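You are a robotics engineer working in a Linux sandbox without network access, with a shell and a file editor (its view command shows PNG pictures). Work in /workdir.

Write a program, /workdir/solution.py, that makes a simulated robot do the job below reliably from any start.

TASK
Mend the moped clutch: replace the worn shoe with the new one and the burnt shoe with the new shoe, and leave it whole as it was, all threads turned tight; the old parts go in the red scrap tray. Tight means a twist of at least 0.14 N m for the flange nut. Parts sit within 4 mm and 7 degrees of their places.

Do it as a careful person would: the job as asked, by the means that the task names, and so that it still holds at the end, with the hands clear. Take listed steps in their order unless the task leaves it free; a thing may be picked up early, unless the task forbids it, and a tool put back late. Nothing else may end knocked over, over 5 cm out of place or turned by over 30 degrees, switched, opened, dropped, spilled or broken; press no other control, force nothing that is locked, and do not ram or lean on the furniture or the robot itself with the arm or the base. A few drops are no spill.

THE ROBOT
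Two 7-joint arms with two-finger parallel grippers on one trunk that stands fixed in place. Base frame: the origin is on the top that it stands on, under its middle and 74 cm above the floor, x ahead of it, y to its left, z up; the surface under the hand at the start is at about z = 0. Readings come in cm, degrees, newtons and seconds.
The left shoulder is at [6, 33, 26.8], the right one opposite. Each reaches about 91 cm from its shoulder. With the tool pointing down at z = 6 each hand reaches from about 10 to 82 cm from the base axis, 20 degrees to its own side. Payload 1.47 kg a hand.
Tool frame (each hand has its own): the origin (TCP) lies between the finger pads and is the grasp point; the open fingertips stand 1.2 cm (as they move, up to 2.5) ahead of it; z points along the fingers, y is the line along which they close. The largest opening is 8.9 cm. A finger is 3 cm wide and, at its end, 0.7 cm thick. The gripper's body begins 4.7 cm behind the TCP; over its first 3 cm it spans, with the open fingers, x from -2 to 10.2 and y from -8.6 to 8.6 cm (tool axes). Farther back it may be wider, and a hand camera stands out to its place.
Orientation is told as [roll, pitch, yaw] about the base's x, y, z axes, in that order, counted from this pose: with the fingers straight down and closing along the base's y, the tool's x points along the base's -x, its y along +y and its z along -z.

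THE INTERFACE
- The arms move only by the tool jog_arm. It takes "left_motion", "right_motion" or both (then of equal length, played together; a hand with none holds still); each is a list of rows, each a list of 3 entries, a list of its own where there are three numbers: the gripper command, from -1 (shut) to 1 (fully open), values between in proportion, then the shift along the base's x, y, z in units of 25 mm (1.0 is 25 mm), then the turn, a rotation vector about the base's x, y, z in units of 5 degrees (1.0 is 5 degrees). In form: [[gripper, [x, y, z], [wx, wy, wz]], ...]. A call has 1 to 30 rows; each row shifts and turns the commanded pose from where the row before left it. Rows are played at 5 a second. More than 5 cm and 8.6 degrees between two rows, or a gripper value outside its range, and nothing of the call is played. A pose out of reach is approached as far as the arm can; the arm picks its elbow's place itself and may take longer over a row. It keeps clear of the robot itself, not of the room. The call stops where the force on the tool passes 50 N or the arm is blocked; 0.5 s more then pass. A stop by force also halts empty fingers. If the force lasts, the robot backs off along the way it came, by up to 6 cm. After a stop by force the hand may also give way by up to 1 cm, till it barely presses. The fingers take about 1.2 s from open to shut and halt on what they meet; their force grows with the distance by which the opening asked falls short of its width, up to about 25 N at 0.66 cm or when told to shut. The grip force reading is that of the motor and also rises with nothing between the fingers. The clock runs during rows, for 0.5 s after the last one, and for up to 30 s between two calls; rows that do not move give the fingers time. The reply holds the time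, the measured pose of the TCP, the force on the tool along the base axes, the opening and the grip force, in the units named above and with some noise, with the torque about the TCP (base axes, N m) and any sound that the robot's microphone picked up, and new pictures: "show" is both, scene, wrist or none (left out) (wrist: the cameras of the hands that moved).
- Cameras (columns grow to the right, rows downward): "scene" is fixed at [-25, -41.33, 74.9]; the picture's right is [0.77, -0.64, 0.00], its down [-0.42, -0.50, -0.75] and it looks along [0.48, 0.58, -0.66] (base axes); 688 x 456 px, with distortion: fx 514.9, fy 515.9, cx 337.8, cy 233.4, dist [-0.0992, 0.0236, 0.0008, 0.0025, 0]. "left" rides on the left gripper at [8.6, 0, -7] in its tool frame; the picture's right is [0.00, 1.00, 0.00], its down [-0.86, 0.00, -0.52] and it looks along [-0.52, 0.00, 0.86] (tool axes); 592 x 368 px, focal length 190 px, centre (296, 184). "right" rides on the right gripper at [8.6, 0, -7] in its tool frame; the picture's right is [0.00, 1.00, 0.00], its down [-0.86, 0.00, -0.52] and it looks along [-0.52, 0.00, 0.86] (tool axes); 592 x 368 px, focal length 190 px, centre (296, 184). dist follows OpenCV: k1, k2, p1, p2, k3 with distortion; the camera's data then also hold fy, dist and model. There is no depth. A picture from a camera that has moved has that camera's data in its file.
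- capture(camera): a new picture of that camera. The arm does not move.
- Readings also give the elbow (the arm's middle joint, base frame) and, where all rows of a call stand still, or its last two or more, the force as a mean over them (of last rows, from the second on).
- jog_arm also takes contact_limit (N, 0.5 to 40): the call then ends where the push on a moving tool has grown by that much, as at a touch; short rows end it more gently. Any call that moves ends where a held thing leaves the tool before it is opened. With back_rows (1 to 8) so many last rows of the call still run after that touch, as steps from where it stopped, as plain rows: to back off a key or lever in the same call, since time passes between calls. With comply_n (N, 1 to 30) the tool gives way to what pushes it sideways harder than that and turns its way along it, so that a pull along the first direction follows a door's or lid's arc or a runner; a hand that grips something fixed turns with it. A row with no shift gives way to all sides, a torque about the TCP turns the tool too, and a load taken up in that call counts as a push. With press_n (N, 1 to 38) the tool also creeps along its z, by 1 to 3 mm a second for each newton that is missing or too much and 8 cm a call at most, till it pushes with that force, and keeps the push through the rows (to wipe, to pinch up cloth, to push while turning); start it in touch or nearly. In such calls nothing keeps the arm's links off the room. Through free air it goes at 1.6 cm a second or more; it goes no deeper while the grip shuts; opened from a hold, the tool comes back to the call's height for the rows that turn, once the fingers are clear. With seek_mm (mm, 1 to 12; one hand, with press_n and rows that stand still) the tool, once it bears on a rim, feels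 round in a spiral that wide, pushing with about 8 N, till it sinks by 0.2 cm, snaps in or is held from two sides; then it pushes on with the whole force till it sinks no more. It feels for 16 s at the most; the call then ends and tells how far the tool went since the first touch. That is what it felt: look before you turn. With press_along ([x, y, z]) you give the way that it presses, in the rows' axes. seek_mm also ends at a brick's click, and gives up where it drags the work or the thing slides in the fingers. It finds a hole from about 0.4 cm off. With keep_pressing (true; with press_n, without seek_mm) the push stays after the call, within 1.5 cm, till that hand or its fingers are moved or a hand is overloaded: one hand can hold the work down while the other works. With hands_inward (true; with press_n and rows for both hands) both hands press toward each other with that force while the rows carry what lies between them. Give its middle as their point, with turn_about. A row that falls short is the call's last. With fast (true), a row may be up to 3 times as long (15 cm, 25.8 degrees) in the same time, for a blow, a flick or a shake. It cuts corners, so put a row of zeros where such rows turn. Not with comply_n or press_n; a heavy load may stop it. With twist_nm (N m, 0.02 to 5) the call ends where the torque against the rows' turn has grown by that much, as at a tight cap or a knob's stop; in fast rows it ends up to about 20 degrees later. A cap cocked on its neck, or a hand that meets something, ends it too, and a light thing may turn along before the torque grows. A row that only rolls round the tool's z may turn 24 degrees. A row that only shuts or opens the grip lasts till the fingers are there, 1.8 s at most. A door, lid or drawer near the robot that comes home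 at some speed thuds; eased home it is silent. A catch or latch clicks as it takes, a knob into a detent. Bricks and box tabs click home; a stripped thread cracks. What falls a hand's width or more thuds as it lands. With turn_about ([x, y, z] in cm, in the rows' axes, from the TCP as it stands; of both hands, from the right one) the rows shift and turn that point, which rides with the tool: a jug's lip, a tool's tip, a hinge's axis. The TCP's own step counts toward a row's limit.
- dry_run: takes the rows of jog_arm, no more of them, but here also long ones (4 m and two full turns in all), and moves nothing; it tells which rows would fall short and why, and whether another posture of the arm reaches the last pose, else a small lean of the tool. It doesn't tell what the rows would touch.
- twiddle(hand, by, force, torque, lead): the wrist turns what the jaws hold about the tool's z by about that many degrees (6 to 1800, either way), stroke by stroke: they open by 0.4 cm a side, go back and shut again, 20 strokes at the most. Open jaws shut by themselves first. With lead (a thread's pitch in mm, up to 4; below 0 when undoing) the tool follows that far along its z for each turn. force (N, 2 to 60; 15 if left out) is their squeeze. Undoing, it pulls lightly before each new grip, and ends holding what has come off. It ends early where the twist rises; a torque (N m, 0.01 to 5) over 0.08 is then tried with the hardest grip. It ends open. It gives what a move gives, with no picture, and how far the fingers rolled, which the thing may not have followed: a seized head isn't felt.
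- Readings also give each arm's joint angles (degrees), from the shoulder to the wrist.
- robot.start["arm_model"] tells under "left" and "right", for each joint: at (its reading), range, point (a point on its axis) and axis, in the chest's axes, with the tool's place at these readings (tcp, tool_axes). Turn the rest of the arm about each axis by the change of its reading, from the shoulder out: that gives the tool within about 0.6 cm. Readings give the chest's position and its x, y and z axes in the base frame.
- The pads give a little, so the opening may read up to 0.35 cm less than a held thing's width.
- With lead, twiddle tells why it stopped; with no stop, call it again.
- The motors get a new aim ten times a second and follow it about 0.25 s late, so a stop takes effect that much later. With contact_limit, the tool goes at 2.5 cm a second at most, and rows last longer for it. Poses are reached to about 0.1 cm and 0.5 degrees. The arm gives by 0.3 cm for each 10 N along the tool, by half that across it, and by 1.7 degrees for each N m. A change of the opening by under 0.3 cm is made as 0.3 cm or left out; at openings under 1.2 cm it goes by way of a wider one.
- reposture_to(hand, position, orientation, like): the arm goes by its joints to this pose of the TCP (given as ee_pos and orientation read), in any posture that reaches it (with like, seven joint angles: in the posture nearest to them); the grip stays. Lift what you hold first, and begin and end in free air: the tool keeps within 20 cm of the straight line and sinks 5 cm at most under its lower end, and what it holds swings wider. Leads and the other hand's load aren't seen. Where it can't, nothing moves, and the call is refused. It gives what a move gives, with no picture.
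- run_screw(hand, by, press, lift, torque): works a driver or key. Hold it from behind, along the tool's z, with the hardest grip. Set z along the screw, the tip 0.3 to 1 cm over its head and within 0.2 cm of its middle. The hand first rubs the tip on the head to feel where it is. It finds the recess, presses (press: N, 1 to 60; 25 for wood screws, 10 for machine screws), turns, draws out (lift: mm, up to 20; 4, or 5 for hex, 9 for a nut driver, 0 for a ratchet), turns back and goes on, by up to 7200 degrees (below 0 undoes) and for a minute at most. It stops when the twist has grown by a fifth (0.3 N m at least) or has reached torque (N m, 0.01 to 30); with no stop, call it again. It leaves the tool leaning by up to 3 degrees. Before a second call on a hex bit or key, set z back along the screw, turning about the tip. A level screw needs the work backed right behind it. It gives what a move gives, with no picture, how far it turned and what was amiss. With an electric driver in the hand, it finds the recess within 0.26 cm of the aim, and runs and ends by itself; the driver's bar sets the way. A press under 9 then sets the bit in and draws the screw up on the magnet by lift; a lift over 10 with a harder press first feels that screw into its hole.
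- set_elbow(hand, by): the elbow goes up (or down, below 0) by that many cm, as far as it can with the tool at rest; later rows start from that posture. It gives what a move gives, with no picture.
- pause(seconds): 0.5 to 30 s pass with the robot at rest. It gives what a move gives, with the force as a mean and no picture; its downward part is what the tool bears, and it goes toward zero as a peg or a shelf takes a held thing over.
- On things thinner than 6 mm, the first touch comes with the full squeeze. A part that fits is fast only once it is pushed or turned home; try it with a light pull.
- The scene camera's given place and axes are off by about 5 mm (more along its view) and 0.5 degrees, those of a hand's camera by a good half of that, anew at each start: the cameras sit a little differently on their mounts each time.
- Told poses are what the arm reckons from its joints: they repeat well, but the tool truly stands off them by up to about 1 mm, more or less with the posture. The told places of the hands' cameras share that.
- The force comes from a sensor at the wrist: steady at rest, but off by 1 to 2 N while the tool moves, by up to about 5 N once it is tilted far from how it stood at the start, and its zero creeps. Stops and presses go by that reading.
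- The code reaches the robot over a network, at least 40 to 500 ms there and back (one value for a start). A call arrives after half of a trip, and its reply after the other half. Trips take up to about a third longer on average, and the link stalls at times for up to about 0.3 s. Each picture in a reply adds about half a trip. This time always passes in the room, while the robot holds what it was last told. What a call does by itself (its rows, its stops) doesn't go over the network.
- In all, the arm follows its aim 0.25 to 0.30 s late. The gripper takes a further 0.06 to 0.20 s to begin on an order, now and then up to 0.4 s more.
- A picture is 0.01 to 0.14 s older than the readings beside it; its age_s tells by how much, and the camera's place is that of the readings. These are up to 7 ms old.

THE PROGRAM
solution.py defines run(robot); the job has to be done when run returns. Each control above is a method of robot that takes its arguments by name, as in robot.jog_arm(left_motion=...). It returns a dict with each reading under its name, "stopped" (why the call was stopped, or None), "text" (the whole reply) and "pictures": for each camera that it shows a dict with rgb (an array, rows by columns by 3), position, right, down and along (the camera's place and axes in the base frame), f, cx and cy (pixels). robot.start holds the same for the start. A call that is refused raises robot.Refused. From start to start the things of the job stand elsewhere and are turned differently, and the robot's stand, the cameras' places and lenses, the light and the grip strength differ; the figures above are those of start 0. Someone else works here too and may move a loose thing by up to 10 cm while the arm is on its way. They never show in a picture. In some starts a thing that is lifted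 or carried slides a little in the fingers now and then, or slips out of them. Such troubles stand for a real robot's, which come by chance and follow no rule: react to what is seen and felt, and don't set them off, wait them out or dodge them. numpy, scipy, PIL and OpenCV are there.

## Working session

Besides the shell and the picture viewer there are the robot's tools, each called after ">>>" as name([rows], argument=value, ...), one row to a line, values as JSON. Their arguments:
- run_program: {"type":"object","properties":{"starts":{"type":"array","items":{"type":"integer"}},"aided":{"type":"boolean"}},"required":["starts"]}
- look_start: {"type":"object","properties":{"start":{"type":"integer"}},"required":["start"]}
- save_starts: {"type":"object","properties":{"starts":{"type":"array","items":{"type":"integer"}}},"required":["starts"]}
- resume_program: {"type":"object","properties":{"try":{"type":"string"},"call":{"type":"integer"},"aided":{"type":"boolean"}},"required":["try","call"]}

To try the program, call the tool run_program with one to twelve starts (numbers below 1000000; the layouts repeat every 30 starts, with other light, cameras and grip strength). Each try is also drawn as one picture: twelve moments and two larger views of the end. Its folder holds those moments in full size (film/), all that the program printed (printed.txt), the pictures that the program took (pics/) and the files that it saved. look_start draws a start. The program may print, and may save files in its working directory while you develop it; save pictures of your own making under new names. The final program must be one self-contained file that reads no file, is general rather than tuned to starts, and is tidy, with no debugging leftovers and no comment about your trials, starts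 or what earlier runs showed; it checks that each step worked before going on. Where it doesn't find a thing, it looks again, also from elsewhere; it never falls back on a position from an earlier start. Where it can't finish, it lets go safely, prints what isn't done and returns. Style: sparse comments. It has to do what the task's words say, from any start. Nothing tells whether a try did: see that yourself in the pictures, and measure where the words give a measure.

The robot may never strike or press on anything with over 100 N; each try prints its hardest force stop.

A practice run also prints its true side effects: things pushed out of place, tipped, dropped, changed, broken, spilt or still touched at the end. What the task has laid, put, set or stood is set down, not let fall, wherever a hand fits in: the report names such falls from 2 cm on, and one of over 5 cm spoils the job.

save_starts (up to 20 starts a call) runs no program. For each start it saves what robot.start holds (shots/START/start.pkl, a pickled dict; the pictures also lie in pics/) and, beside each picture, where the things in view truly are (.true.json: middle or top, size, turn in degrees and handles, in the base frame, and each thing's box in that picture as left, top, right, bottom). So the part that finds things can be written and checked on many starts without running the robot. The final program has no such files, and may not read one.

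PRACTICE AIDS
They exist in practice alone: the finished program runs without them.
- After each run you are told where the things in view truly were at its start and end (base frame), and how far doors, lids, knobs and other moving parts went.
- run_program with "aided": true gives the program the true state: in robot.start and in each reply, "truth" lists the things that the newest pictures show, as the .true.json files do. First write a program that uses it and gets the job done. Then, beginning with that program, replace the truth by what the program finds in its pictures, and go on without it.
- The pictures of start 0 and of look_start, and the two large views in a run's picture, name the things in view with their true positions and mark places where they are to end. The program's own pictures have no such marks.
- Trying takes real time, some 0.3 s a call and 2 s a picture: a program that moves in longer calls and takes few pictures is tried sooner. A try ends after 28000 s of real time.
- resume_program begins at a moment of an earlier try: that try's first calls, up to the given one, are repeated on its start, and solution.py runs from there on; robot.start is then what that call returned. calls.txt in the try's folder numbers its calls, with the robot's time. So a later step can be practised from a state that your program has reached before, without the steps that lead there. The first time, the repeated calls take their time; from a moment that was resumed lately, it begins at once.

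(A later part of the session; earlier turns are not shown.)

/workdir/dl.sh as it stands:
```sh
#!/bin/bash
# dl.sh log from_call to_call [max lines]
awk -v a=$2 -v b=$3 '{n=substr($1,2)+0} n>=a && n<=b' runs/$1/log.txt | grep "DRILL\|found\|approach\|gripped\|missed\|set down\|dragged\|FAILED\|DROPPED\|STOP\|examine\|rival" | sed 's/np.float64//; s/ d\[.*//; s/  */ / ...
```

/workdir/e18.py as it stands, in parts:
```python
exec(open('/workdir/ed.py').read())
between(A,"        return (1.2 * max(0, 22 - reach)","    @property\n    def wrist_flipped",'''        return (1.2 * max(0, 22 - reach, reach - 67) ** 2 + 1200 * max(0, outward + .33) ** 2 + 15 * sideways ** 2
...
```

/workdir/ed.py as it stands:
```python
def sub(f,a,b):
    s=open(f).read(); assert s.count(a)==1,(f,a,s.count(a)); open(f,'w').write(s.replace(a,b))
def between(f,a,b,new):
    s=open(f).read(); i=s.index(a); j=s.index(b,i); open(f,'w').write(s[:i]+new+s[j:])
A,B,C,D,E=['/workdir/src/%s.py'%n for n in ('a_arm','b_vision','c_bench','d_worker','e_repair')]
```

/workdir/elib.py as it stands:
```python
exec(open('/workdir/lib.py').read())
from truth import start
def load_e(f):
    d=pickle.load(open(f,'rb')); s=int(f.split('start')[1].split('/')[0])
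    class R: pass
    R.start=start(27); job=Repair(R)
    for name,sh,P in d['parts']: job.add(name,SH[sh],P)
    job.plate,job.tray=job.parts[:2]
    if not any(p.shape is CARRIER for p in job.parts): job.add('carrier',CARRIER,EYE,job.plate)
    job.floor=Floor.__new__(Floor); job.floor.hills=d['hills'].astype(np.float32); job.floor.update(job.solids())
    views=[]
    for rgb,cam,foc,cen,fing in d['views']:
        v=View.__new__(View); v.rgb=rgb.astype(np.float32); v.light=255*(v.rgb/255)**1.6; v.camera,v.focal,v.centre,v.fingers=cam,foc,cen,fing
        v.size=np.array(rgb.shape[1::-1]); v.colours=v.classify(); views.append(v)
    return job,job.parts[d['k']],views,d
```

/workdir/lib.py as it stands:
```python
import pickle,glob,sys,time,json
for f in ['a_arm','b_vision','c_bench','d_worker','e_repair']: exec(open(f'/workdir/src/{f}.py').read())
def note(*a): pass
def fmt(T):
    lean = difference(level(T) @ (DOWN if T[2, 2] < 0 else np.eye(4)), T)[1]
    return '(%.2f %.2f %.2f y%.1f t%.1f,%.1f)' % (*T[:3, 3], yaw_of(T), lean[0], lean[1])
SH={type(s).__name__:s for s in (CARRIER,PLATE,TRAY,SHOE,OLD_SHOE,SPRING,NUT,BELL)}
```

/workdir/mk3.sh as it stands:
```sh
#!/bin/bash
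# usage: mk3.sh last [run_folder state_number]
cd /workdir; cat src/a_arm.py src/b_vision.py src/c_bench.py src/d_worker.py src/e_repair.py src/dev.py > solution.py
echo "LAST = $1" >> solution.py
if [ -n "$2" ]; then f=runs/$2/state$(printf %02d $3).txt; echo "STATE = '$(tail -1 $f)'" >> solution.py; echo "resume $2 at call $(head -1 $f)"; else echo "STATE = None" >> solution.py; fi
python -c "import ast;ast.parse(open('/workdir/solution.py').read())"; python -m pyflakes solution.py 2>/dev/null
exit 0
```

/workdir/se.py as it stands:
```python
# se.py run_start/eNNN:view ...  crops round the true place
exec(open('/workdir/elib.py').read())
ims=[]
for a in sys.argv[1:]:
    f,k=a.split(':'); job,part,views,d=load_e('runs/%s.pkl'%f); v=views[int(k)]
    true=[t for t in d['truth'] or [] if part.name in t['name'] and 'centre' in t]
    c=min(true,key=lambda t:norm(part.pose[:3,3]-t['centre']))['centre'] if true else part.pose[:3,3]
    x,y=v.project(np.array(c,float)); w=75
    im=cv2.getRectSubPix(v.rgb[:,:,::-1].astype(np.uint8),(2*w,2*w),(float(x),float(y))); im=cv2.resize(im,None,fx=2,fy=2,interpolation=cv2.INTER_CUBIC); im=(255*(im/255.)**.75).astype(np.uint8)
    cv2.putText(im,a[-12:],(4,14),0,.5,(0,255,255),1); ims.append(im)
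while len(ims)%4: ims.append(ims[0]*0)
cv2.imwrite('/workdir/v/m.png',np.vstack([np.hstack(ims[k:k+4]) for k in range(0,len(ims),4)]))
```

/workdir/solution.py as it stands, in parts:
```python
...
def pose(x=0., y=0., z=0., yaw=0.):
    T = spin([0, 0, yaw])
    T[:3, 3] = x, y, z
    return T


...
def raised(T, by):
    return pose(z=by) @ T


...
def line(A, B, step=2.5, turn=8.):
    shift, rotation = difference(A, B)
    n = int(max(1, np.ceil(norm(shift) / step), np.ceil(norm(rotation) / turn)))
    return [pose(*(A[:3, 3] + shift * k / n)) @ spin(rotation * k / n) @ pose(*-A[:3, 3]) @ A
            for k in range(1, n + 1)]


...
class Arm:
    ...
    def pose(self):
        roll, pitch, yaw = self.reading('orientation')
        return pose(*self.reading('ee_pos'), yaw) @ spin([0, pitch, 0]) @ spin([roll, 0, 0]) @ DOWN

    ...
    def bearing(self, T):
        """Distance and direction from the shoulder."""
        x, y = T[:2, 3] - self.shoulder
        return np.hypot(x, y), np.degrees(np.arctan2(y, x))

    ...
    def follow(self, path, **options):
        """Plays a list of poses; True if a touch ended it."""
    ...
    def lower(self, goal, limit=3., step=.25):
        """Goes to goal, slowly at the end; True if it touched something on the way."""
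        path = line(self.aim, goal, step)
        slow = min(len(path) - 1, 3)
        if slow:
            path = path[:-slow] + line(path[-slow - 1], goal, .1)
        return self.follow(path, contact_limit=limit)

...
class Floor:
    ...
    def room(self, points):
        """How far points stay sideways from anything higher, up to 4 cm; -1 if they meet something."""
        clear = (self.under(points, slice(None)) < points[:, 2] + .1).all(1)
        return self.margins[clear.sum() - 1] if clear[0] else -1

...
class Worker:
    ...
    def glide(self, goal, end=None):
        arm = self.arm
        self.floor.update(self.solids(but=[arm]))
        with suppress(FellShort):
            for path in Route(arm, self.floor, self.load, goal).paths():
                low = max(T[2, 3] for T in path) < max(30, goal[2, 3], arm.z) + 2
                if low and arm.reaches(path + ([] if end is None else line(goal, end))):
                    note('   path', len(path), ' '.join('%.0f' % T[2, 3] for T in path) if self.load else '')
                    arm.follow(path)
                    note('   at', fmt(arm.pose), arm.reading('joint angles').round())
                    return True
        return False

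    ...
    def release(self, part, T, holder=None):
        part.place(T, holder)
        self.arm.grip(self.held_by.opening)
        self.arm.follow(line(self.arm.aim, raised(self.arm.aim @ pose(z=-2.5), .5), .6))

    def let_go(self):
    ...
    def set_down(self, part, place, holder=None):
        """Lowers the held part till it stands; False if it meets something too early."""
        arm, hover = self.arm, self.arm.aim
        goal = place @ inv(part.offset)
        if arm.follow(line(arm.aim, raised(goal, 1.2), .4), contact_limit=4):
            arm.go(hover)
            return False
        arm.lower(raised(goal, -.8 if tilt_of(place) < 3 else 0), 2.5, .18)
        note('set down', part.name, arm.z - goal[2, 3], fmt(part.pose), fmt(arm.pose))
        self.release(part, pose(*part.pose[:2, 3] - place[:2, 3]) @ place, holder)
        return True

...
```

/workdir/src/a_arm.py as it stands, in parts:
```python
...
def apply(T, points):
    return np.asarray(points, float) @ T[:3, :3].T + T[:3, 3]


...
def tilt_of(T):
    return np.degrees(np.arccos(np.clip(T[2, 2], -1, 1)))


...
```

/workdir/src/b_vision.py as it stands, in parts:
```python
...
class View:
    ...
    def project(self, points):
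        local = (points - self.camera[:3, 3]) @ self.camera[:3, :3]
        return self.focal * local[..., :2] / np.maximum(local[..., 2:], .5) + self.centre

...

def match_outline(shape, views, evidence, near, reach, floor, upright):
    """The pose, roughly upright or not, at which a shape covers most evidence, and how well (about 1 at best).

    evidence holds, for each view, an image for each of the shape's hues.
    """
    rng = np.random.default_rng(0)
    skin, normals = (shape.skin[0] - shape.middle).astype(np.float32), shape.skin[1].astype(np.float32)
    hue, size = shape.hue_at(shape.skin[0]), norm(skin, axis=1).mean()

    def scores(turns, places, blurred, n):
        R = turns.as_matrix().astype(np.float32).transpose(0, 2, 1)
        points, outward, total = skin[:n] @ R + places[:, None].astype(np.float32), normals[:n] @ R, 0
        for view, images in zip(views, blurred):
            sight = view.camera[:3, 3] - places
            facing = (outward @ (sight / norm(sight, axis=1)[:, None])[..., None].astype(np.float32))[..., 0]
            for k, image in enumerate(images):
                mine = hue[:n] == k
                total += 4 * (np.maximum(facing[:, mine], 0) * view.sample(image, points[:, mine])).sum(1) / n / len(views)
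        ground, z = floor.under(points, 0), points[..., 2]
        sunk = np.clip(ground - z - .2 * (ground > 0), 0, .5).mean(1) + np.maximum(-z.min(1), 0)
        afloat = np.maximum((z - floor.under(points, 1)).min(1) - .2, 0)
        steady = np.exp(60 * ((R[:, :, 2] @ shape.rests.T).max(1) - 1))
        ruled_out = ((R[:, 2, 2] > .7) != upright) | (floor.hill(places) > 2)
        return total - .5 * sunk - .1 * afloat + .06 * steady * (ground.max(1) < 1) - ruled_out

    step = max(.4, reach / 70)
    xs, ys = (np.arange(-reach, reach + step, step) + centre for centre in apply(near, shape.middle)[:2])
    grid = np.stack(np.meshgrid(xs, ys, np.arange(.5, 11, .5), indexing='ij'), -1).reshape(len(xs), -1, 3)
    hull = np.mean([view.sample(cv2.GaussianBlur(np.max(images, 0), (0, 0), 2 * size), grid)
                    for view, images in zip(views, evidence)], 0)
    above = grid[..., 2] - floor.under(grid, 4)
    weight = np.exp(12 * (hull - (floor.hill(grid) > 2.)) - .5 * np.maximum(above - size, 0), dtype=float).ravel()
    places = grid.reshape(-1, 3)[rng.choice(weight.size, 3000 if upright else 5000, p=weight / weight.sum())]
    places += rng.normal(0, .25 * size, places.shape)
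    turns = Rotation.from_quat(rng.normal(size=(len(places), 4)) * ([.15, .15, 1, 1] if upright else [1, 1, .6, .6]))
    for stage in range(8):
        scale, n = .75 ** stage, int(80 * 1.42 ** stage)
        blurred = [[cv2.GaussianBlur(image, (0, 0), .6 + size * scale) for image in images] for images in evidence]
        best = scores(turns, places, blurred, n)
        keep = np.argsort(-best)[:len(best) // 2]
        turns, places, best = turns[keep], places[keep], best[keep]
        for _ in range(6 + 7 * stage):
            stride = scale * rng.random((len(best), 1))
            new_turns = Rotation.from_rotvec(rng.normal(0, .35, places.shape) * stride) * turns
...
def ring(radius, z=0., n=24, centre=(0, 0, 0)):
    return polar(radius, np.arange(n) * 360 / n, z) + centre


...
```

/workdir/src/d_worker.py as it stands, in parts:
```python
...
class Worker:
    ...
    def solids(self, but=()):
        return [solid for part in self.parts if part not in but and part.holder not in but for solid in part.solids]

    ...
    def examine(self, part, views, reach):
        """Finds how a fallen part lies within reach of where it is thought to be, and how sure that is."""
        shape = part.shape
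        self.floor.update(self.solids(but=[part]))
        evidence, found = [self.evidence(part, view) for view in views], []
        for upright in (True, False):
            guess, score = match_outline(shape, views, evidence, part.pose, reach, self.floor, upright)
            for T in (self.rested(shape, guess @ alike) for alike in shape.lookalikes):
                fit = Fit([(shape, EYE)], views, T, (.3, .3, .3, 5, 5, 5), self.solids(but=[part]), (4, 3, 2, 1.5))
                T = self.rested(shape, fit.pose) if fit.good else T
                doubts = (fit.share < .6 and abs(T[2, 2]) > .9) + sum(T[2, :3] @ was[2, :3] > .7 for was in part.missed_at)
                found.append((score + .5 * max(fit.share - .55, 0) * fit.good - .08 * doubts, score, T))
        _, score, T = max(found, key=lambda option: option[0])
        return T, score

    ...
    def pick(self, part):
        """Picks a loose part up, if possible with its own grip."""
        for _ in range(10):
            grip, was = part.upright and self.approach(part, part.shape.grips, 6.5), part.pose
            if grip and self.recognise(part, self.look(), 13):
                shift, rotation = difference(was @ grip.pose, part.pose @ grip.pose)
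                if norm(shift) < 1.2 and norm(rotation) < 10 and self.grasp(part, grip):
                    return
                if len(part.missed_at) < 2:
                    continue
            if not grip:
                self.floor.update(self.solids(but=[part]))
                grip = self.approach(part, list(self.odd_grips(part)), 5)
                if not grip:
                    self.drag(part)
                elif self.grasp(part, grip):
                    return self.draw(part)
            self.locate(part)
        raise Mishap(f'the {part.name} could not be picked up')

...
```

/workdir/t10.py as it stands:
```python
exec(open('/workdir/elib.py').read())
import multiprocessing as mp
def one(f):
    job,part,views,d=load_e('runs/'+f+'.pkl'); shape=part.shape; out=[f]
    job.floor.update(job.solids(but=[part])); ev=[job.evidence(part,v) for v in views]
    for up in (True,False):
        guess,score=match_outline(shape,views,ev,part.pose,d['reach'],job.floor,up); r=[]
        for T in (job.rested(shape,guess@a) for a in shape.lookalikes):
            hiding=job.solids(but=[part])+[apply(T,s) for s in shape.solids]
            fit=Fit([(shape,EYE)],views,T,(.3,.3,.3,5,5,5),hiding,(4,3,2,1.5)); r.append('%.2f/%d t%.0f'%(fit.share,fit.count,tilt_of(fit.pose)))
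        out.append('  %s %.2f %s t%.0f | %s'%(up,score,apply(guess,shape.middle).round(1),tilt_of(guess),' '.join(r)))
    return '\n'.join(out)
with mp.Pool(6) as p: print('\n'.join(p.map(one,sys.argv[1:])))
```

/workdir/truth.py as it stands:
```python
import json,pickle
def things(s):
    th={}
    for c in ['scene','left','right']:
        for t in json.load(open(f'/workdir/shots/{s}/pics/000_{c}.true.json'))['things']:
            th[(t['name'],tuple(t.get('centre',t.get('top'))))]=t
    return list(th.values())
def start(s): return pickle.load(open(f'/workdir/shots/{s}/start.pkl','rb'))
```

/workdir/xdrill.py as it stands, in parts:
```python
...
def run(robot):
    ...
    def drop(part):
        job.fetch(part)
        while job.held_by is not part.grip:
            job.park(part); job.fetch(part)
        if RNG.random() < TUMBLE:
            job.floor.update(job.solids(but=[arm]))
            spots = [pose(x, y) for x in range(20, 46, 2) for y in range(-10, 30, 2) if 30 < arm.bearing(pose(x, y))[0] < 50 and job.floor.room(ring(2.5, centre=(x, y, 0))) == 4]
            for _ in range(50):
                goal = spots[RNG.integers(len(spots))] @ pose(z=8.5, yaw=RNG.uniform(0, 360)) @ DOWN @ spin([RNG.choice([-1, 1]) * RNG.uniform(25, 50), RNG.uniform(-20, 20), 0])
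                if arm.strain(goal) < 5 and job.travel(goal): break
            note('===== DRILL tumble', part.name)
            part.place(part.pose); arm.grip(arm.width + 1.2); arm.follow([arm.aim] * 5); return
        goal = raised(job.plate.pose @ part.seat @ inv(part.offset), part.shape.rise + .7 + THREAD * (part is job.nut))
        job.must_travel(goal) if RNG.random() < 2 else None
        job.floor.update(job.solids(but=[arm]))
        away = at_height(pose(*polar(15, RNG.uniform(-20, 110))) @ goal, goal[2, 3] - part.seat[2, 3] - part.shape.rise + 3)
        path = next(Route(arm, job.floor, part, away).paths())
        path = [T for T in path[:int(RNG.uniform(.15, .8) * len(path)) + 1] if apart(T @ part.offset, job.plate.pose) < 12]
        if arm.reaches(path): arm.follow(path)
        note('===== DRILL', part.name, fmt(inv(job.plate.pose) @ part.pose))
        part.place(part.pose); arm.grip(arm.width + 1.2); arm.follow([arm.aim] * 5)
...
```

```bash
cd /workdir && ./dl.sh 036_start6 80 450 48; echo; ./dl.sh 036_start7 80 430 52
```

```text
[81 276] gripped spring 1.05 0.03 [-0.6 -0.2 0.5]
[86 286] set down spring -0.1 (18.00 3.98 -0.10 y55.1 t-0.0,-0.4) (16.85 2.48 2.65 y-125.0 t-0.2,-0.5)
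[95 295] approach nut 8.08 5 1.68 (14.03 9.99 2.80 y-119.7 t0.0,0.0)
[99 303] gripped nut 1.67 -0.0 [-0.3 -0.4 -0.4]
[101 307] STOP stopped in row 12 (left hand): the held thing left the tool; the comma [20.54, 13.88, 6.25] 0.0
[101 307] DROPPED nut (20.55 13.29 3.51 y117.4 t-11.6,0.4) 0.0
[115 322] found nut 0.82 [19.83 12.4 1.19] yaw 78 tilt 41 TRUE ([19.7, 12.5, 1.0], -158.0, 101)
[134 345] found nut 0.89 [19.73 12.48 1.01] yaw 102 tilt 95 TRUE ([19.7, 12.5, 1.0], -158.0, 101)
[140 362] approach nut 46.16 42 2.0 (19.39 13.09 2.43 y119.0 t0.0,0.0)
[143 369] gripped nut 2.16 0.09 [-0.7 -0.5 1.5]
[148 381] set down nut -0.02 (17.67 11.91 0.97 y64.4 t5.7,54.3) (17.74 11.90 2.94 y-1.2 t-0.7,-40.1)
[164 404] found nut 0.81 [19.19 11.84 0.97] yaw -95 tilt 102 TRUE ([19.2, 11.8, 1.0], 80.0, 101)
[179 424] found nut 0.87 [19.08 11.82 0.65] yaw -99 tilt 180 TRUE ([19.2, 11.8, 1.0], 80.0, 101)
[181 438] approach nut 64.47 247 2.0 (19.08 11.82 2.47 y81.3 t0.0,0.0)
[184 445] missed nut 1.27 0.02
[199 465] found nut 0.81 [19.34 11.8 0.97] yaw -98 tilt 102 TRUE ([19.3, 11.8, 1.0], 75.0, 101)
[218 487] found nut 0.86 [19.26 11.81 0.65] yaw 81 tilt 0 TRUE ([19.3, 11.8, 1.0], 75.0, 101)
[224 502] approach nut 26.4 5 1.68 (19.26 11.81 2.80 y-158.9 t-0.0,0.0)
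[238 515] found nut 0.8 [19.34 11.82 0.97] yaw -98 tilt 102 TRUE ([19.3, 11.8, 1.0], 75.0, 101)
[257 538] found nut 0.87 [19.29 11.81 0.65] yaw 81 tilt 0 TRUE ([19.3, 11.8, 1.0], 75.0, 101)
[263 552] approach nut 26.4 5 1.68 (19.29 11.81 2.80 y-159.4 t-0.0,0.0)
[277 566] found nut 0.81 [19.13 11.64 1.03] yaw -4 tilt 93 TRUE ([19.3, 11.8, 1.0], 75.0, 101)
[296 589] found nut 0.87 [19.25 11.82 0.65] yaw -164 tilt 0 TRUE ([19.3, 11.8, 1.0], 75.0, 101)
[302 603] approach nut 12.37 6 1.68 (19.25 11.82 2.80 y-103.7 t-0.0,0.0)
[316 616] found nut 0.8 [19.34 11.81 0.97] yaw -96 tilt 102 TRUE ([19.3, 11.8, 1.0], 75.0, 101)
[335 640] found nut 0.86 [19.28 11.8 0.65] yaw 79 tilt 0 TRUE ([19.3, 11.8, 1.0], 75.0, 101)
[341 655] approach nut 26.38 5 1.68 (19.28 11.80 2.80 y-160.9 t-0.0,0.0)
[355 668] found nut 0.81 [19.35 11.82 0.97] yaw -95 tilt 102 TRUE ([19.3, 11.8, 1.0], 75.0, 101)
[374 692] found nut 0.88 [19.27 11.79 0.65] yaw 80 tilt 0 TRUE ([19.3, 11.8, 1.0], 75.0, 101)
[380 707] approach nut 26.39 5 1.68 (19.27 11.79 2.80 y-159.7 t-0.0,0.0)
[394 720] found nut 0.79 [19.35 11.79 0.97] yaw -95 tilt 102 TRUE ([19.3, 11.8, 1.0], 75.0, 101)
[413 744] found nut 0.86 [19.26 11.8 0.65] yaw 83 tilt 0 TRUE ([19.3, 11.8, 1.0], 75.0, 101)
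[419 759] approach nut 26.43 5 1.68 (19.26 11.80 2.80 y-157.0 t-0.0,0.0)
[433 772] found nut 0.81 [19.34 11.82 0.97] yaw -97 tilt 102 TRUE ([19.3, 11.8, 1.0], 75.0, 101)

[84 299] set down spring -0.1 (27.99 15.92 -0.10 y-64.8 t-0.1,0.2) (27.25 17.68 2.60 y115.2 t-0.0,0.1)
[88 305] approach nut 4.32 6 1.68 (25.97 8.01 2.80 y179.7 t0.0,0.0)
[92 313] missed nut 0.0 0.04
[96 318] approach nut 4.32 6 1.68 (26.08 7.92 2.81 y-179.8 t0.0,0.0)
[99 320] approach nut 18.7 6 1.68 (26.58 0.20 2.80 y-178.2 t0.0,0.0)
[103 328] gripped nut 1.67 -0.04 [-0.2 0. 0.3]
[105 332] ===== DRILL tumble nut
[124 355] found nut 1.06 [29.72 0.1 1.18] yaw -110 tilt 38 TRUE ([29.7, 0.1, 0.7], 122.0, 180)
[143 379] found nut 1.12 [29.74 0.04 0.65] yaw 178 tilt 180 TRUE ([29.7, 0.1, 0.7], 122.0, 180)
[145 394] approach nut 61.61 224 2.0 (29.74 0.04 2.47 y58.4 t0.0,0.0)
[148 401] gripped nut 2.11 -0.0 [-0.3 0.1 1.6]
[158 418] set down nut 0.95 (32.23 6.84 2.73 y36.8 t63.5,-6.4) (31.88 5.85 3.26 y-106.3 t60.5,-18.9)
[175 445] found nut 1.1 [32.64 7.65 1.13] yaw -99 tilt 32 TRUE ([32.7, 7.7, 0.7], -40.0, 180)
[190 469] found nut 1.11 [32.71 7.6 0.65] yaw -111 tilt 180 TRUE ([32.7, 7.7, 0.7], -40.0, 180)
[192 485] approach nut 65.12 178 2.0 (32.71 7.60 2.47 y38.5 t0.0,0.0)
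[195 493] gripped nut 2.11 0.01 [ 0.1 -0.1 1. ]
[201 510] set down nut 0.33 (30.17 7.37 2.10 y97.6 t62.1,-16.3) (30.06 6.32 2.64 y-96.5 t63.5,-7.7)
[210 530] approach nut 28.22 187 2.0 (30.29 8.32 2.89 y-96.5 t-14.9,1.9)
[213 537] gripped nut 2.07 -0.02 [-0.3 0.4 -0.1]
[218 547] set down nut 0.12 (30.04 7.64 1.38 y58.6 t-34.9,2.6) (30.05 6.73 2.43 y-96.2 t64.6,-6.7)
[233 566] found nut 0.81 [30.3 8.03 1.04] yaw 90 tilt 91 TRUE ([30.2, 8.3, 1.0], 176.0, 101)
[248 587] found nut 0.92 [30.26 8.28 0.65] yaw 165 tilt 0 TRUE ([30.2, 8.3, 1.0], 176.0, 101)
[250 601] approach nut 23.29 5 1.68 (30.26 8.28 2.80 y105.0 t-0.0,-0.0)
[264 618] found nut 0.82 [30.27 8.17 1.2 ] yaw 47 tilt 47 TRUE ([30.2, 8.3, 1.0], 176.0, 101)
[283 643] found nut 0.91 [30.26 8.29 0.65] yaw 163 tilt 0 TRUE ([30.2, 8.3, 1.0], 176.0, 101)
[285 657] approach nut 23.29 5 1.68 (30.26 8.29 2.80 y103.3 t-0.0,-0.0)
[299 674] found nut 0.82 [30.28 8.06 1.03] yaw 86 tilt 92 TRUE ([30.2, 8.3, 1.0], 176.0, 101)
[314 696] found nut 0.91 [30.29 8.26 0.65] yaw 167 tilt 0 TRUE ([30.2, 8.3, 1.0], 176.0, 101)
[316 710] approach nut 23.29 5 1.68 (30.29 8.26 2.80 y107.3 t-0.0,-0.0)
[330 728] found nut 0.82 [30.27 8.17 1.19] yaw 46 tilt 44 TRUE ([30.2, 8.3, 1.0], 176.0, 101)
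[345 750] found nut 0.91 [30.27 8.26 0.65] yaw 169 tilt 0 TRUE ([30.2, 8.3, 1.0], 176.0, 101)
[347 764] approach nut 24.31 5 1.68 (30.27 8.26 2.80 y108.8 t-0.0,-0.0)
[361 781] found nut 0.83 [30.23 8.1 1.02] yaw 84 tilt 93 TRUE ([30.2, 8.3, 1.0], 176.0, 101)
[376 803] found nut 0.9 [30.28 8.29 0.65] yaw 167 tilt 0 TRUE ([30.2, 8.3, 1.0], 176.0, 101)
[378 817] approach nut 23.29 5 1.68 (30.28 8.29 2.80 y107.1 t-0.0,-0.0)
[392 834] found nut 0.83 [30.27 8.19 1.2 ] yaw 48 tilt 47 TRUE ([30.2, 8.3, 1.0], 176.0, 101)
[407 856] found nut 0.92 [30.26 8.26 0.65] yaw 167 tilt 0 TRUE ([30.2, 8.3, 1.0], 176.0, 101)
[409 870] approach nut 23.29 5 1.68 (30.26 8.26 2.80 y106.8 t-0.0,-0.0)
[423 888] found nut 0.86 [30.29 8.29 0.65] yaw 97 tilt 0 TRUE ([30.2, 8.3, 1.0], 176.0, 101)
```

```bash
cd /workdir && sed -i 's/w=75/w=int(__import__("os").environ.get("W",75))/; s/fx=2,fy=2/fx=150\/w,fy=150\/w/' se.py && W=25 python se.py 036_start7/e248:{0,1,2,3} 036_start6/e218:{0,1,2,3} 036_start6/e134:{0,1,2,3}; python t10.py 036_start7/e248 036_start6/e218 036_start6/e179 036_start6/e134 036_start7/e143
```

```text
036_start7/e248
  True 0.92 [30.3  8.3  1.1] t2 | 0.32/66 t4 0.32/66 t5 0.32/67 t4
  False 0.91 [30.3  8.3  1. ] t178 | 0.44/101 t175 0.42/97 t175 0.44/102 t176
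036_start6/e218
  True 0.86 [19.3 11.8  1. ] t3 | 0.31/65 t1 0.34/72 t5 0.33/69 t6
  False 0.86 [19.2 11.8  0.9] t178 | 0.44/101 t171 0.45/104 t171 0.43/100 t176
036_start6/e179
  True 0.87 [19.1 11.8  1. ] t3 | 0.35/72 t3 0.31/64 t3 0.32/68 t1
  False 0.87 [19.1 11.8  0.9] t178 | 0.43/100 t171 0.40/91 t172 0.44/102 t174
036_start6/e134
  True 0.92 [19.7 12.5  1.1] t3 | 0.33/69 t7 0.32/67 t3 0.28/58 t4
  False 0.89 [19.8 12.4  1.1] t96 | 0.49/110 t98 0.45/100 t100 0.45/101 t99
036_start7/e143
  True 1.10 [29.7  0.1  1.1] t3 | 0.57/118 t2 0.56/116 t0 0.56/119 t2
  False 1.12 [29.7  0.1  1. ] t178 | 0.99/228 t179 1.00/229 t179 1.00/230 t179
```

View /workdir/v/m.png

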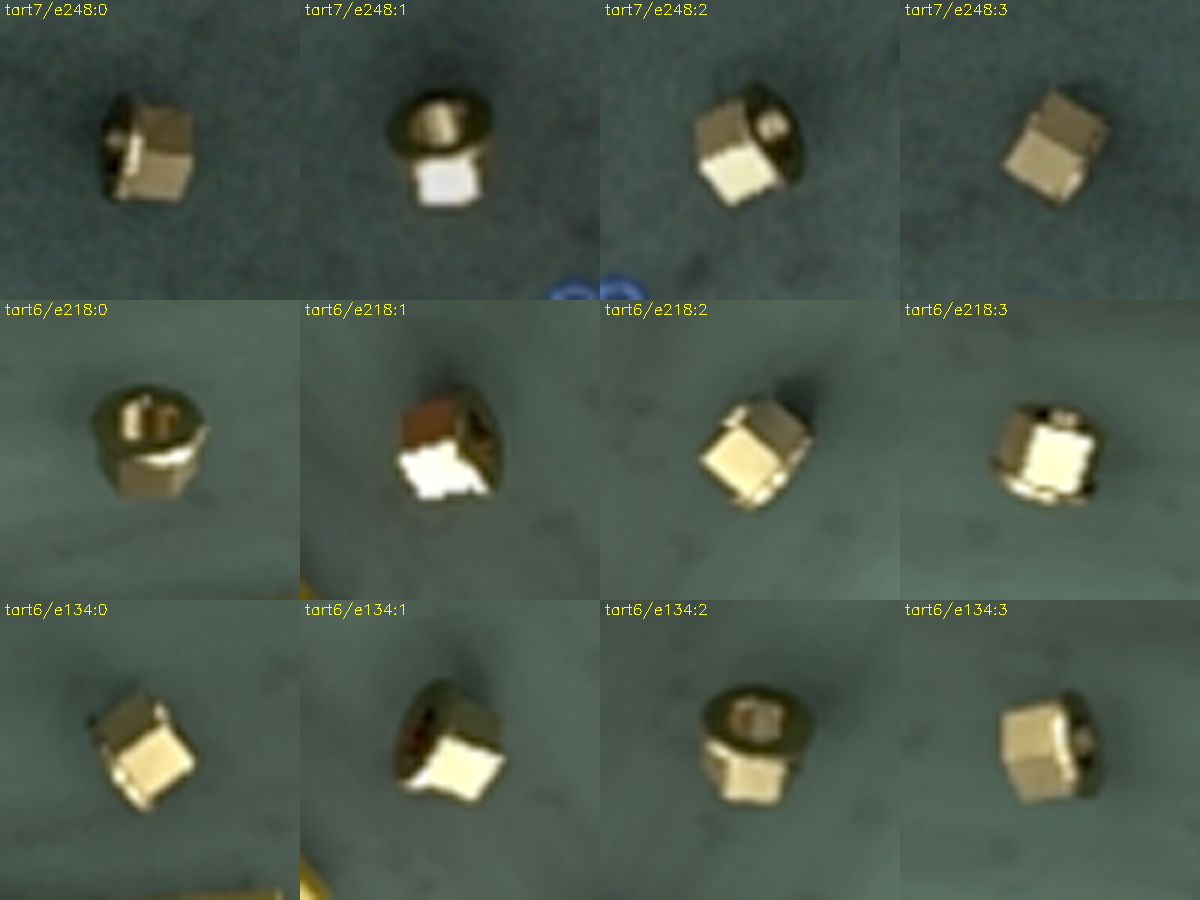

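```bash
cd /workdir && python - <<'E'
exec(open('/workdir/ed.py').read())
sub(B,'''def match_outline(shape, views, evidence, near, reach, floor, upright):
    """The pose, roughly upright or not, at which a shape covers most evidence, and how well (about 1 at best).
''','''def match_outline(shape, views, evidence, near, reach, floor, tilt):
    """The pose, within 45 degrees of a tilt, at which a shape covers most evidence, and how well (about 1 at best).
''')
sub(B,"((R[:, 2, 2] > .7) != upright) | (floor","(abs(np.degrees(np.arccos(np.clip(R[:, 2, 2], -1, 1))) - tilt) > 45) | (floor")
sub(B,"3000 if upright else 5000, p=","4000 if tilt == 90 else 2500, p=")
sub(B,"""    turns = Rotation.from_quat(rng.normal(size=(len(places), 4)) * ([.15, .15, 1, 1] if upright else [1, 1, .6, .6]))
""","""    turns = Rotation.from_euler('zxz', rng.uniform([0, tilt - 35, 0], [360, tilt + 35, 360], places.shape), degrees=True)
""")
sub(D,"""        for upright in (True, False):
            guess, score = match_outline(shape, views, evidence, part.pose, reach, self.floor, upright)
""","""        for tilt in (0, 90, 180):
            guess, score = match_outline(shape, views, evidence, part.pose, reach, self.floor, tilt)
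""")
sub(D,"""                if len(part.missed_at) < 2:
                    continue
            if not grip:
""","""                if len(part.missed_at) < 2:
                    continue
            elif grip:
                part.missed_at.append(was)
            else:
""")
s=open('t10.py').read().replace("for up in (True,False)","for up in (0,90,180)").replace("hiding=job.solids(but=[part])+[apply(T,s) for s in shape.solids]","hiding=job.solids(but=[part])").replace("mp.Pool(6)","mp.Pool(2)"); open('t10.py','w').write(s)
E
cat > t15.py <<'E'
exec(open('/workdir/elib.py').read())
import multiprocessing as mp
def one(f):
    job,part,views,d=load_e('runs/%s.pkl'%f); T,s=job.examine(part,views,d['reach']); ims=[]
    for v in views[:4]:
        c=v.project(apply(T,part.shape.middle)); w=25
        im=cv2.getRectSubPix(v.rgb[:,:,::-1].astype(np.uint8),(2*w,2*w),tuple(map(float,c))); im=cv2.resize(im,None,fx=3,fy=3,interpolation=cv2.INTER_CUBIC); im=(255*(im/255.)**.75).astype(np.uint8)
        cv2.polylines(im,[np.round((v.project(apply(T,ring(1.08)))-c)*3+75).astype(np.int32)],True,(0,0,255),1); ims.append(im)
    cv2.putText(ims[0],'%s %.2f t%.0f'%(f[-6:],s,tilt_of(T)),(2,12),0,.4,(0,255,255),1)
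    return np.hstack(ims)
with mp.Pool(2) as p: R=p.map(one,sys.argv[1:])
if len(R)%2: R.append(R[0]*0)
cv2.imwrite('v/m.png',np.vstack([np.hstack(R[k:k+2]) for k in range(0,len(R),2)]))
E
OMP_NUM_THREADS=1 python t15.py 036_start7/e{248,283,143} 036_start6/e{218,179,134} 032_start22/e541 035_start2/e068
```

```text
(no output)
```

View /workdir/v/m.png

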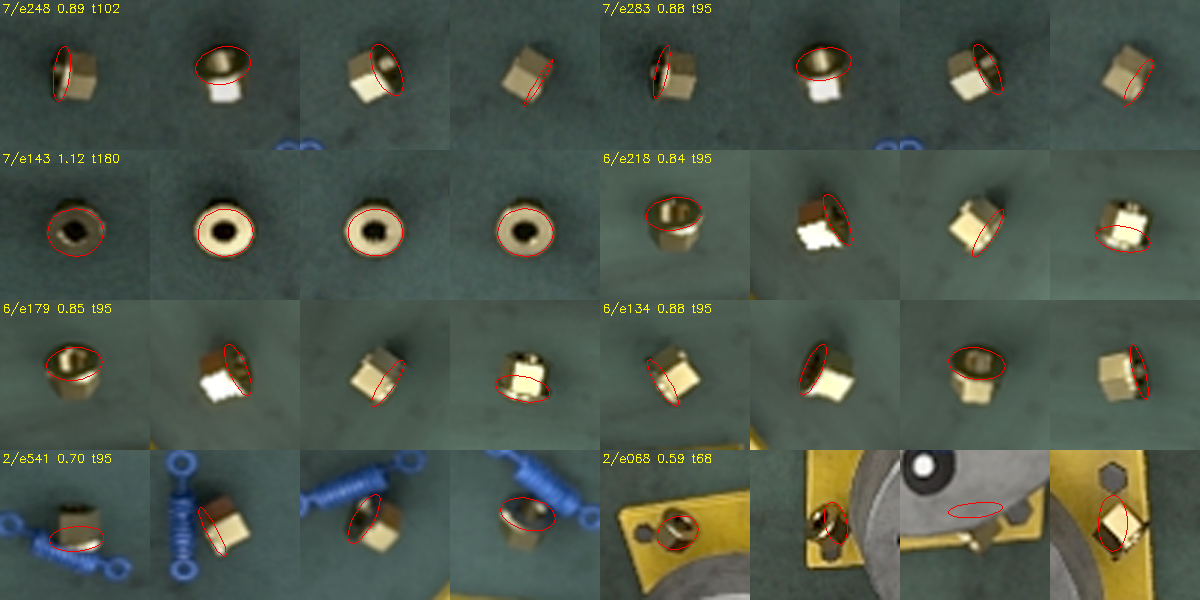

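```bash
cd /workdir && awk '{n=substr($1,2)+0} n>=200 && n<=206' runs/036_start7/log.txt | cut -c1-170; python - <<'E'
exec(open('/workdir/ed.py').read())
sub(D,"""        self.arm.follow(line(self.arm.aim, raised(self.arm.aim @ pose(z=-2.5), .5), .6))
""","""        with suppress(FellShort):
            self.arm.follow(line(self.arm.aim, raised(self.arm.aim @ pose(z=-2.5), .5), .6))
""")
sub(D,"""        arm.lower(raised(goal, -.8 if tilt_of(place) < 3 else 0), 2.5, .18)
""","""        if tilt_of(place) < 3:
            arm.lower(raised(goal, -.8), 2.5, .18)
        else:  # the force reading wanders while the tool leans far
            arm.lower(goal, 7, .18)
""")
s=open('xdrill.py').read()
s=s.replace("job.floor.room(ring(2.5, centre=(x, y, 0))) == 4]","job.floor.room(ring(2., centre=(x, y, 0))) >= 2]").replace("30 < arm.bearing(pose(x, y))[0] < 50","28 < arm.bearing(pose(x, y))[0] < 56")
open('xdrill.py','w').write(s)
E
./mk3.sh 99; cat xdrill.py >> solution.py; echo "DRILL, REAL, TUMBLE, UPTO = ['nut','spring','spring'], 1200, .7, 4" >> solution.py
```

```text
[201 510] set down nut 0.33 (30.17 7.37 2.10 y97.6 t62.1,-16.3) (30.06 6.32 2.64 y-96.5 t63.5,-7.7)
[203 512]    lag 2.69 (30.10 6.19 2.69 y-96.5 t63.6,-7.9) [ 80.  80. -30.  63. 176. -95. -36.]
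[204 513]    lag 2.78 (29.84 6.33 2.72 y-96.5 t63.8,-7.5) [ 80.  80. -30.  64. 176. -94. -36.]
[205 514]    lag 2.54 (29.89 6.10 2.81 y-96.6 t63.7,-7.7) [ 80.  80. -30.  63. 175. -95. -36.]
[205 514] MISHAP FellShort('the arm did not get to its place')
```

>>> run_program(starts=[2,4,6,7,8], aided=true)

```text
start 2: the program ran to its end; ended at 1662 s after 840 calls; force stops 0; side effects: none; picture: runs/037_start2/film.png
truly, at the start (base frame, cm): new shoe middle [30.5, 12.8, 1.4], turned -3.0 degrees; new shoe middle [32.7, -0.1, 1.4], turned 47.0 degrees; blue shoe spring middle [19.7, 5.7, 5.9], turned 175.0 degrees; clutch bell middle [19.5, 3.0, 6.1], turned -90.0 degrees; flange nut middle [19.5, 3.0, 9.3], turned -90.0 degrees; worn shoe middle [21.4, 2.8, 4.9], turned -90.0 degrees; burnt shoe middle [17.6, 3.2, 4.9], turned 90.0 degrees; red scrap tray top [20.5, -16.5, 0.4], turned -90.0 degrees; clutch leaflet middle [51.1, 3.1, 13.3], turned -93.0 degrees; red plug cap middle [31.4, 43.8, 3.4], turned -90.0 degrees; red scrap tray middle [20.5, -16.5, 1.3], turned -90.0 degrees; long head nut middle [26.0, 40.6, 2.1], turned -90.0 degrees; long head nut middle [26.0, 45.0, 2.1], turned -90.0 degrees; new spark plug middle [31.4, 51.6, 4.7], turned -90.0 degrees; long head nut middle [26.0, 49.4, 2.1], turned -90.0 degrees; wooden peg board middle [23.8, 47.2, 1.2], turned -90.0 degrees
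truly, at the end (base frame, cm): new shoe middle [30.5, 12.8, 1.4], turned -3.0 degrees; new shoe middle [32.7, -0.1, 1.4], turned 47.0 degrees; blue shoe spring middle [28.1, 22.1, 0.5], turned 180.0 degrees; blue shoe spring middle [19.3, 0.3, 5.9], turned 175.0 degrees; clutch bell middle [36.1, 30.0, 2.5], turned -120.0 degrees; flange nut middle [38.0, -24.0, 0.7], turned 9.0 degrees; worn shoe middle [21.4, 2.8, 4.9], turned -90.0 degrees; burnt shoe middle [17.5, 3.2, 4.9], turned 90.0 degrees; red scrap tray top [20.5, -16.5, 0.4], turned -90.0 degrees; red scrap tray middle [20.5, -16.5, 1.3], turned -90.0 degrees; clutch leaflet middle [51.1, 3.1, 13.3], turned -93.0 degrees; hollow dowel middle [15.6, 40.6, 1.6], turned -90.0 degrees; long head nut middle [26.0, 40.6, 2.1], turned -90.0 degrees

start 4: the program ran to its end; ended at 1290 s after 615 calls; force stops 0; side effects: none; picture: runs/037_start4/film.png
truly, at the start (base frame, cm): new shoe middle [34.9, 8.2, 1.4], turned -37.0 degrees; new shoe middle [16.3, 25.6, 1.4], turned -87.0 degrees; blue shoe spring middle [24.7, 10.7, 5.9], turned 175.0 degrees; blue shoe spring middle [24.3, 5.3, 5.9], turned 175.0 degrees; clutch bell middle [24.5, 8.0, 6.1], turned -90.0 degrees; flange nut middle [24.5, 8.0, 9.3], turned -90.0 degrees; worn shoe middle [26.4, 7.8, 4.9], turned -90.0 degrees; burnt shoe middle [22.5, 8.2, 4.9], turned 90.0 degrees; red scrap tray top [25.5, -11.5, 0.4], turned -90.0 degrees; clutch leaflet middle [55.4, -1.2, 13.3], turned -89.0 degrees; red scrap tray middle [25.5, -11.5, 1.3], turned -90.0 degrees; red plug cap middle [36.4, 48.8, 3.4], turned -90.0 degrees; long head nut middle [31.0, 45.6, 2.1], turned -90.0 degrees; thick washer middle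 [25.8, 45.6, 2.1], turned -90.0 degrees; long head nut middle [31.0, 50.0, 2.1], turned -90.0 degrees; hollow dowel middle [20.6, 45.6, 1.6], turned -90.0 degrees
truly, at the end (base frame, cm): new shoe middle [34.9, 8.2, 1.4], turned -37.0 degrees; new shoe middle [16.3, 25.6, 1.4], turned -87.0 degrees; blue shoe spring middle [11.9, 10.0, 0.5], turned 152.0 degrees; blue shoe spring middle [24.2, 5.4, 5.9], turned 175.0 degrees; clutch bell middle [38.0, 28.0, 2.5], turned -90.0 degrees; flange nut middle [27.9, -26.2, 0.7], turned 101.0 degrees; worn shoe middle [26.4, 7.9, 4.9], turned -90.0 degrees; burnt shoe middle [22.5, 8.2, 4.9], turned 89.0 degrees; red scrap tray top [25.5, -11.5, 0.4], turned -90.0 degrees; red scrap tray middle [25.5, -11.5, 1.3], turned -90.0 degrees; hollow dowel middle [20.6, 45.6, 1.6], turned -90.0 degrees; thick washer middle [25.8, 45.6, 2.1], turned -90.0 degrees; long head nut middle [31.0, 45.6, 2.1], turned -90.0 degrees; hollow dowel middle [20.6, 50.0, 1.6], turned -90.0 degrees; thick washer middle [25.8, 50.0, 2.1], turned -90.0 degrees; clutch leaflet middle [55.4, -1.2, 13.3], turned -89.0 degrees

start 6: the program ran to its end; ended at 554 s after 259 calls; force stops 0; side effects: none; picture: runs/037_start6/film.png
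truly, at the start (base frame, cm): new shoe middle [20.1, 23.4, 1.4], turned -142.0 degrees; new shoe middle [39.6, 22.6, 1.4], turned -158.0 degrees; blue shoe spring middle [29.7, 10.7, 5.9], turned 175.0 degrees; blue shoe spring middle [29.3, 5.3, 5.9], turned 175.0 degrees; clutch bell middle [29.5, 8.0, 6.1], turned -90.0 degrees; flange nut middle [29.5, 8.0, 9.3], turned -90.0 degrees; worn shoe middle [31.4, 7.8, 4.9], turned -90.0 degrees; burnt shoe middle [27.5, 8.2, 4.9], turned 90.0 degrees; red scrap tray top [30.5, -11.5, 0.4], turned -90.0 degrees; clutch leaflet middle [58.1, 1.8, 13.3], turned -90.0 degrees; red scrap tray middle [30.5, -11.5, 1.3], turned -90.0 degrees; long head nut middle [36.0, 45.6, 2.1], turned -90.0 degrees; thick washer middle [30.8, 45.6, 2.1], turned -90.0 degrees; red plug cap middle [41.4, 48.8, 3.4], turned -90.0 degrees; hollow dowel middle [25.6, 45.6, 1.6], turned -90.0 degrees; long head nut middle [36.0, 50.0, 2.1], turned -90.0 degrees
truly, at the end (base frame, cm): new shoe middle [20.1, 23.4, 1.4], turned -142.0 degrees; new shoe middle [39.6, 22.6, 1.4], turned -158.0 degrees; blue shoe spring middle [27.5, -25.5, 0.5], turned 52.0 degrees; blue shoe spring middle [29.3, 5.3, 5.9], turned 175.0 degrees; clutch bell middle [30.0, 34.0, 2.5], turned -90.0 degrees; flange nut middle [14.0, 8.0, 0.7], turned -90.0 degrees; worn shoe middle [31.4, 7.8, 4.9], turned -90.0 degrees; burnt shoe middle [27.5, 8.2, 4.9], turned 90.0 degrees; red scrap tray top [30.5, -11.5, 0.4], turned -90.0 degrees; red scrap tray middle [30.5, -11.5, 1.3], turned -90.0 degrees; clutch leaflet middle [58.1, 1.8, 13.3], turned -90.0 degrees; thick washer middle [30.8, 45.6, 2.1], turned -90.0 degrees; hollow dowel middle [25.6, 45.6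, 1.6], turned -90.0 degrees; long head nut middle [36.0, 45.6, 2.1], turned -90.0 degrees

start 7: the program ran to its end; ended at 1276 s after 609 calls; force stops 0; side effects: none; picture: runs/037_start7/film.png
truly, at the start (base frame, cm): new shoe middle [0.4, 20.4, 1.4], turned -164.0 degrees; new shoe middle [22.1, 28.4, 1.4], turned 166.0 degrees; clutch bell middle [14.5, 8.0, 6.1], turned -90.0 degrees; flange nut middle [14.5, 8.0, 9.3], turned -90.0 degrees; worn shoe middle [16.4, 7.8, 4.9], turned -90.0 degrees; burnt shoe middle [12.6, 8.2, 4.9], turned 90.0 degrees; red scrap tray top [15.5, -11.5, 0.4], turned -90.0 degrees; clutch leaflet middle [47.3, 1.8, 13.3], turned -91.0 degrees; red plug cap middle [26.4, 48.8, 3.4], turned -90.0 degrees; new spark plug middle [26.4, 56.6, 4.7], turned -90.0 degrees; engine leaflet middle [46.4, 74.0, 13.3], turned -90.0 degrees; long head nut middle [21.0, 50.0, 2.1], turned -90.0 degrees; long head nut middle [21.0, 54.4, 2.1], turned -90.0 degrees; long head nut middle [21.0, 45.6, 2.1], turned -90.0 degrees; long head nut middle [21.0, 58.8, 2.1], turned -90.0 degrees; wooden peg board middle [18.8, 52.2, 1.2], turned -90.0 degrees
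truly, at the end (base frame, cm): new shoe middle [0.4, 20.4, 1.4], turned -164.0 degrees; new shoe middle [22.1, 28.4, 1.4], turned 166.0 degrees; blue shoe spring middle [28.0, 16.0, 0.5], turned 115.0 degrees; blue shoe spring middle [14.3, 5.3, 5.9], turned 175.0 degrees; clutch bell middle [33.9, 34.1, 2.5], turned -90.0 degrees; flange nut middle [27.9, 4.0, 0.7], turned -68.0 degrees; worn shoe middle [16.4, 7.8, 4.9], turned -90.0 degrees; burnt shoe middle [12.6, 8.2, 4.9], turned 90.0 degrees; red scrap tray top [15.5, -11.5, 0.4], turned -90.0 degrees; clutch leaflet middle [47.4, 1.8, 13.3], turned -91.0 degrees; red scrap tray middle [15.5, -11.5, 1.3], turned -90.0 degrees; long head nut middle [21.0, 45.6, 2.1], turned -90.0 degrees

start 8: the program ran to its end; ended at 1190 s after 505 calls; force stops 0; side effects: none; picture: runs/037_start8/film.png
truly, at the start (base frame, cm): new shoe middle [13.1, 16.8, 1.4], turned -123.0 degrees; new shoe middle [29.5, 15.7, 1.4], turned -57.0 degrees; blue shoe spring middle [29.7, -4.3, 5.9], turned 175.0 degrees; clutch bell middle [29.5, -7.0, 6.1], turned -90.0 degrees; flange nut middle [29.5, -7.0, 9.3], turned -90.0 degrees; worn shoe middle [31.4, -7.2, 4.9], turned -90.0 degrees; burnt shoe middle [27.6, -6.8, 4.9], turned 90.0 degrees; red scrap tray top [30.5, -26.5, 0.4], turned -90.0 degrees; red plug cap middle [41.4, 33.8, 3.4], turned -90.0 degrees; long head nut middle [36.0, 30.6, 2.1], turned -90.0 degrees; clutch leaflet middle [60.9, -8.3, 13.3], turned -88.0 degrees; thick washer middle [30.8, 30.6, 2.1], turned -90.0 degrees; red scrap tray middle [30.5, -26.5, 1.3], turned -90.0 degrees; long head nut middle [36.0, 35.0, 2.1], turned -90.0 degrees; thick washer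 middle [30.8, 35.0, 2.1], turned -90.0 degrees; hollow dowel middle [25.6, 30.6, 1.6], turned -90.0 degrees
truly, at the end (base frame, cm): new shoe middle [13.1, 16.8, 1.4], turned -123.0 degrees; new shoe middle [29.5, 15.6, 1.4], turned -57.0 degrees; blue shoe spring middle [42.1, -7.9, 0.5], turned 69.0 degrees; blue shoe spring middle [29.3, -9.7, 5.9], turned 175.0 degrees; clutch bell middle [10.0, -14.0, 2.5], turned -90.0 degrees; flange nut middle [16.0, -4.1, 0.7], turned -120.0 degrees; worn shoe middle [31.5, -7.2, 4.9], turned -90.0 degrees; burnt shoe middle [27.6, -6.8, 4.9], turned 90.0 degrees; red scrap tray top [30.5, -26.5, 0.4], turned -90.0 degrees; clutch leaflet middle [60.9, -8.3, 13.3], turned -88.0 degrees; red scrap tray middle [30.5, -26.5, 1.3], turned -90.0 degrees; red plug cap middle [41.4, 33.8, 3.4], turned -90.0 degrees; hollow dowel middle [25.6, 30.6, 1.6], turned -90.0 degrees
```

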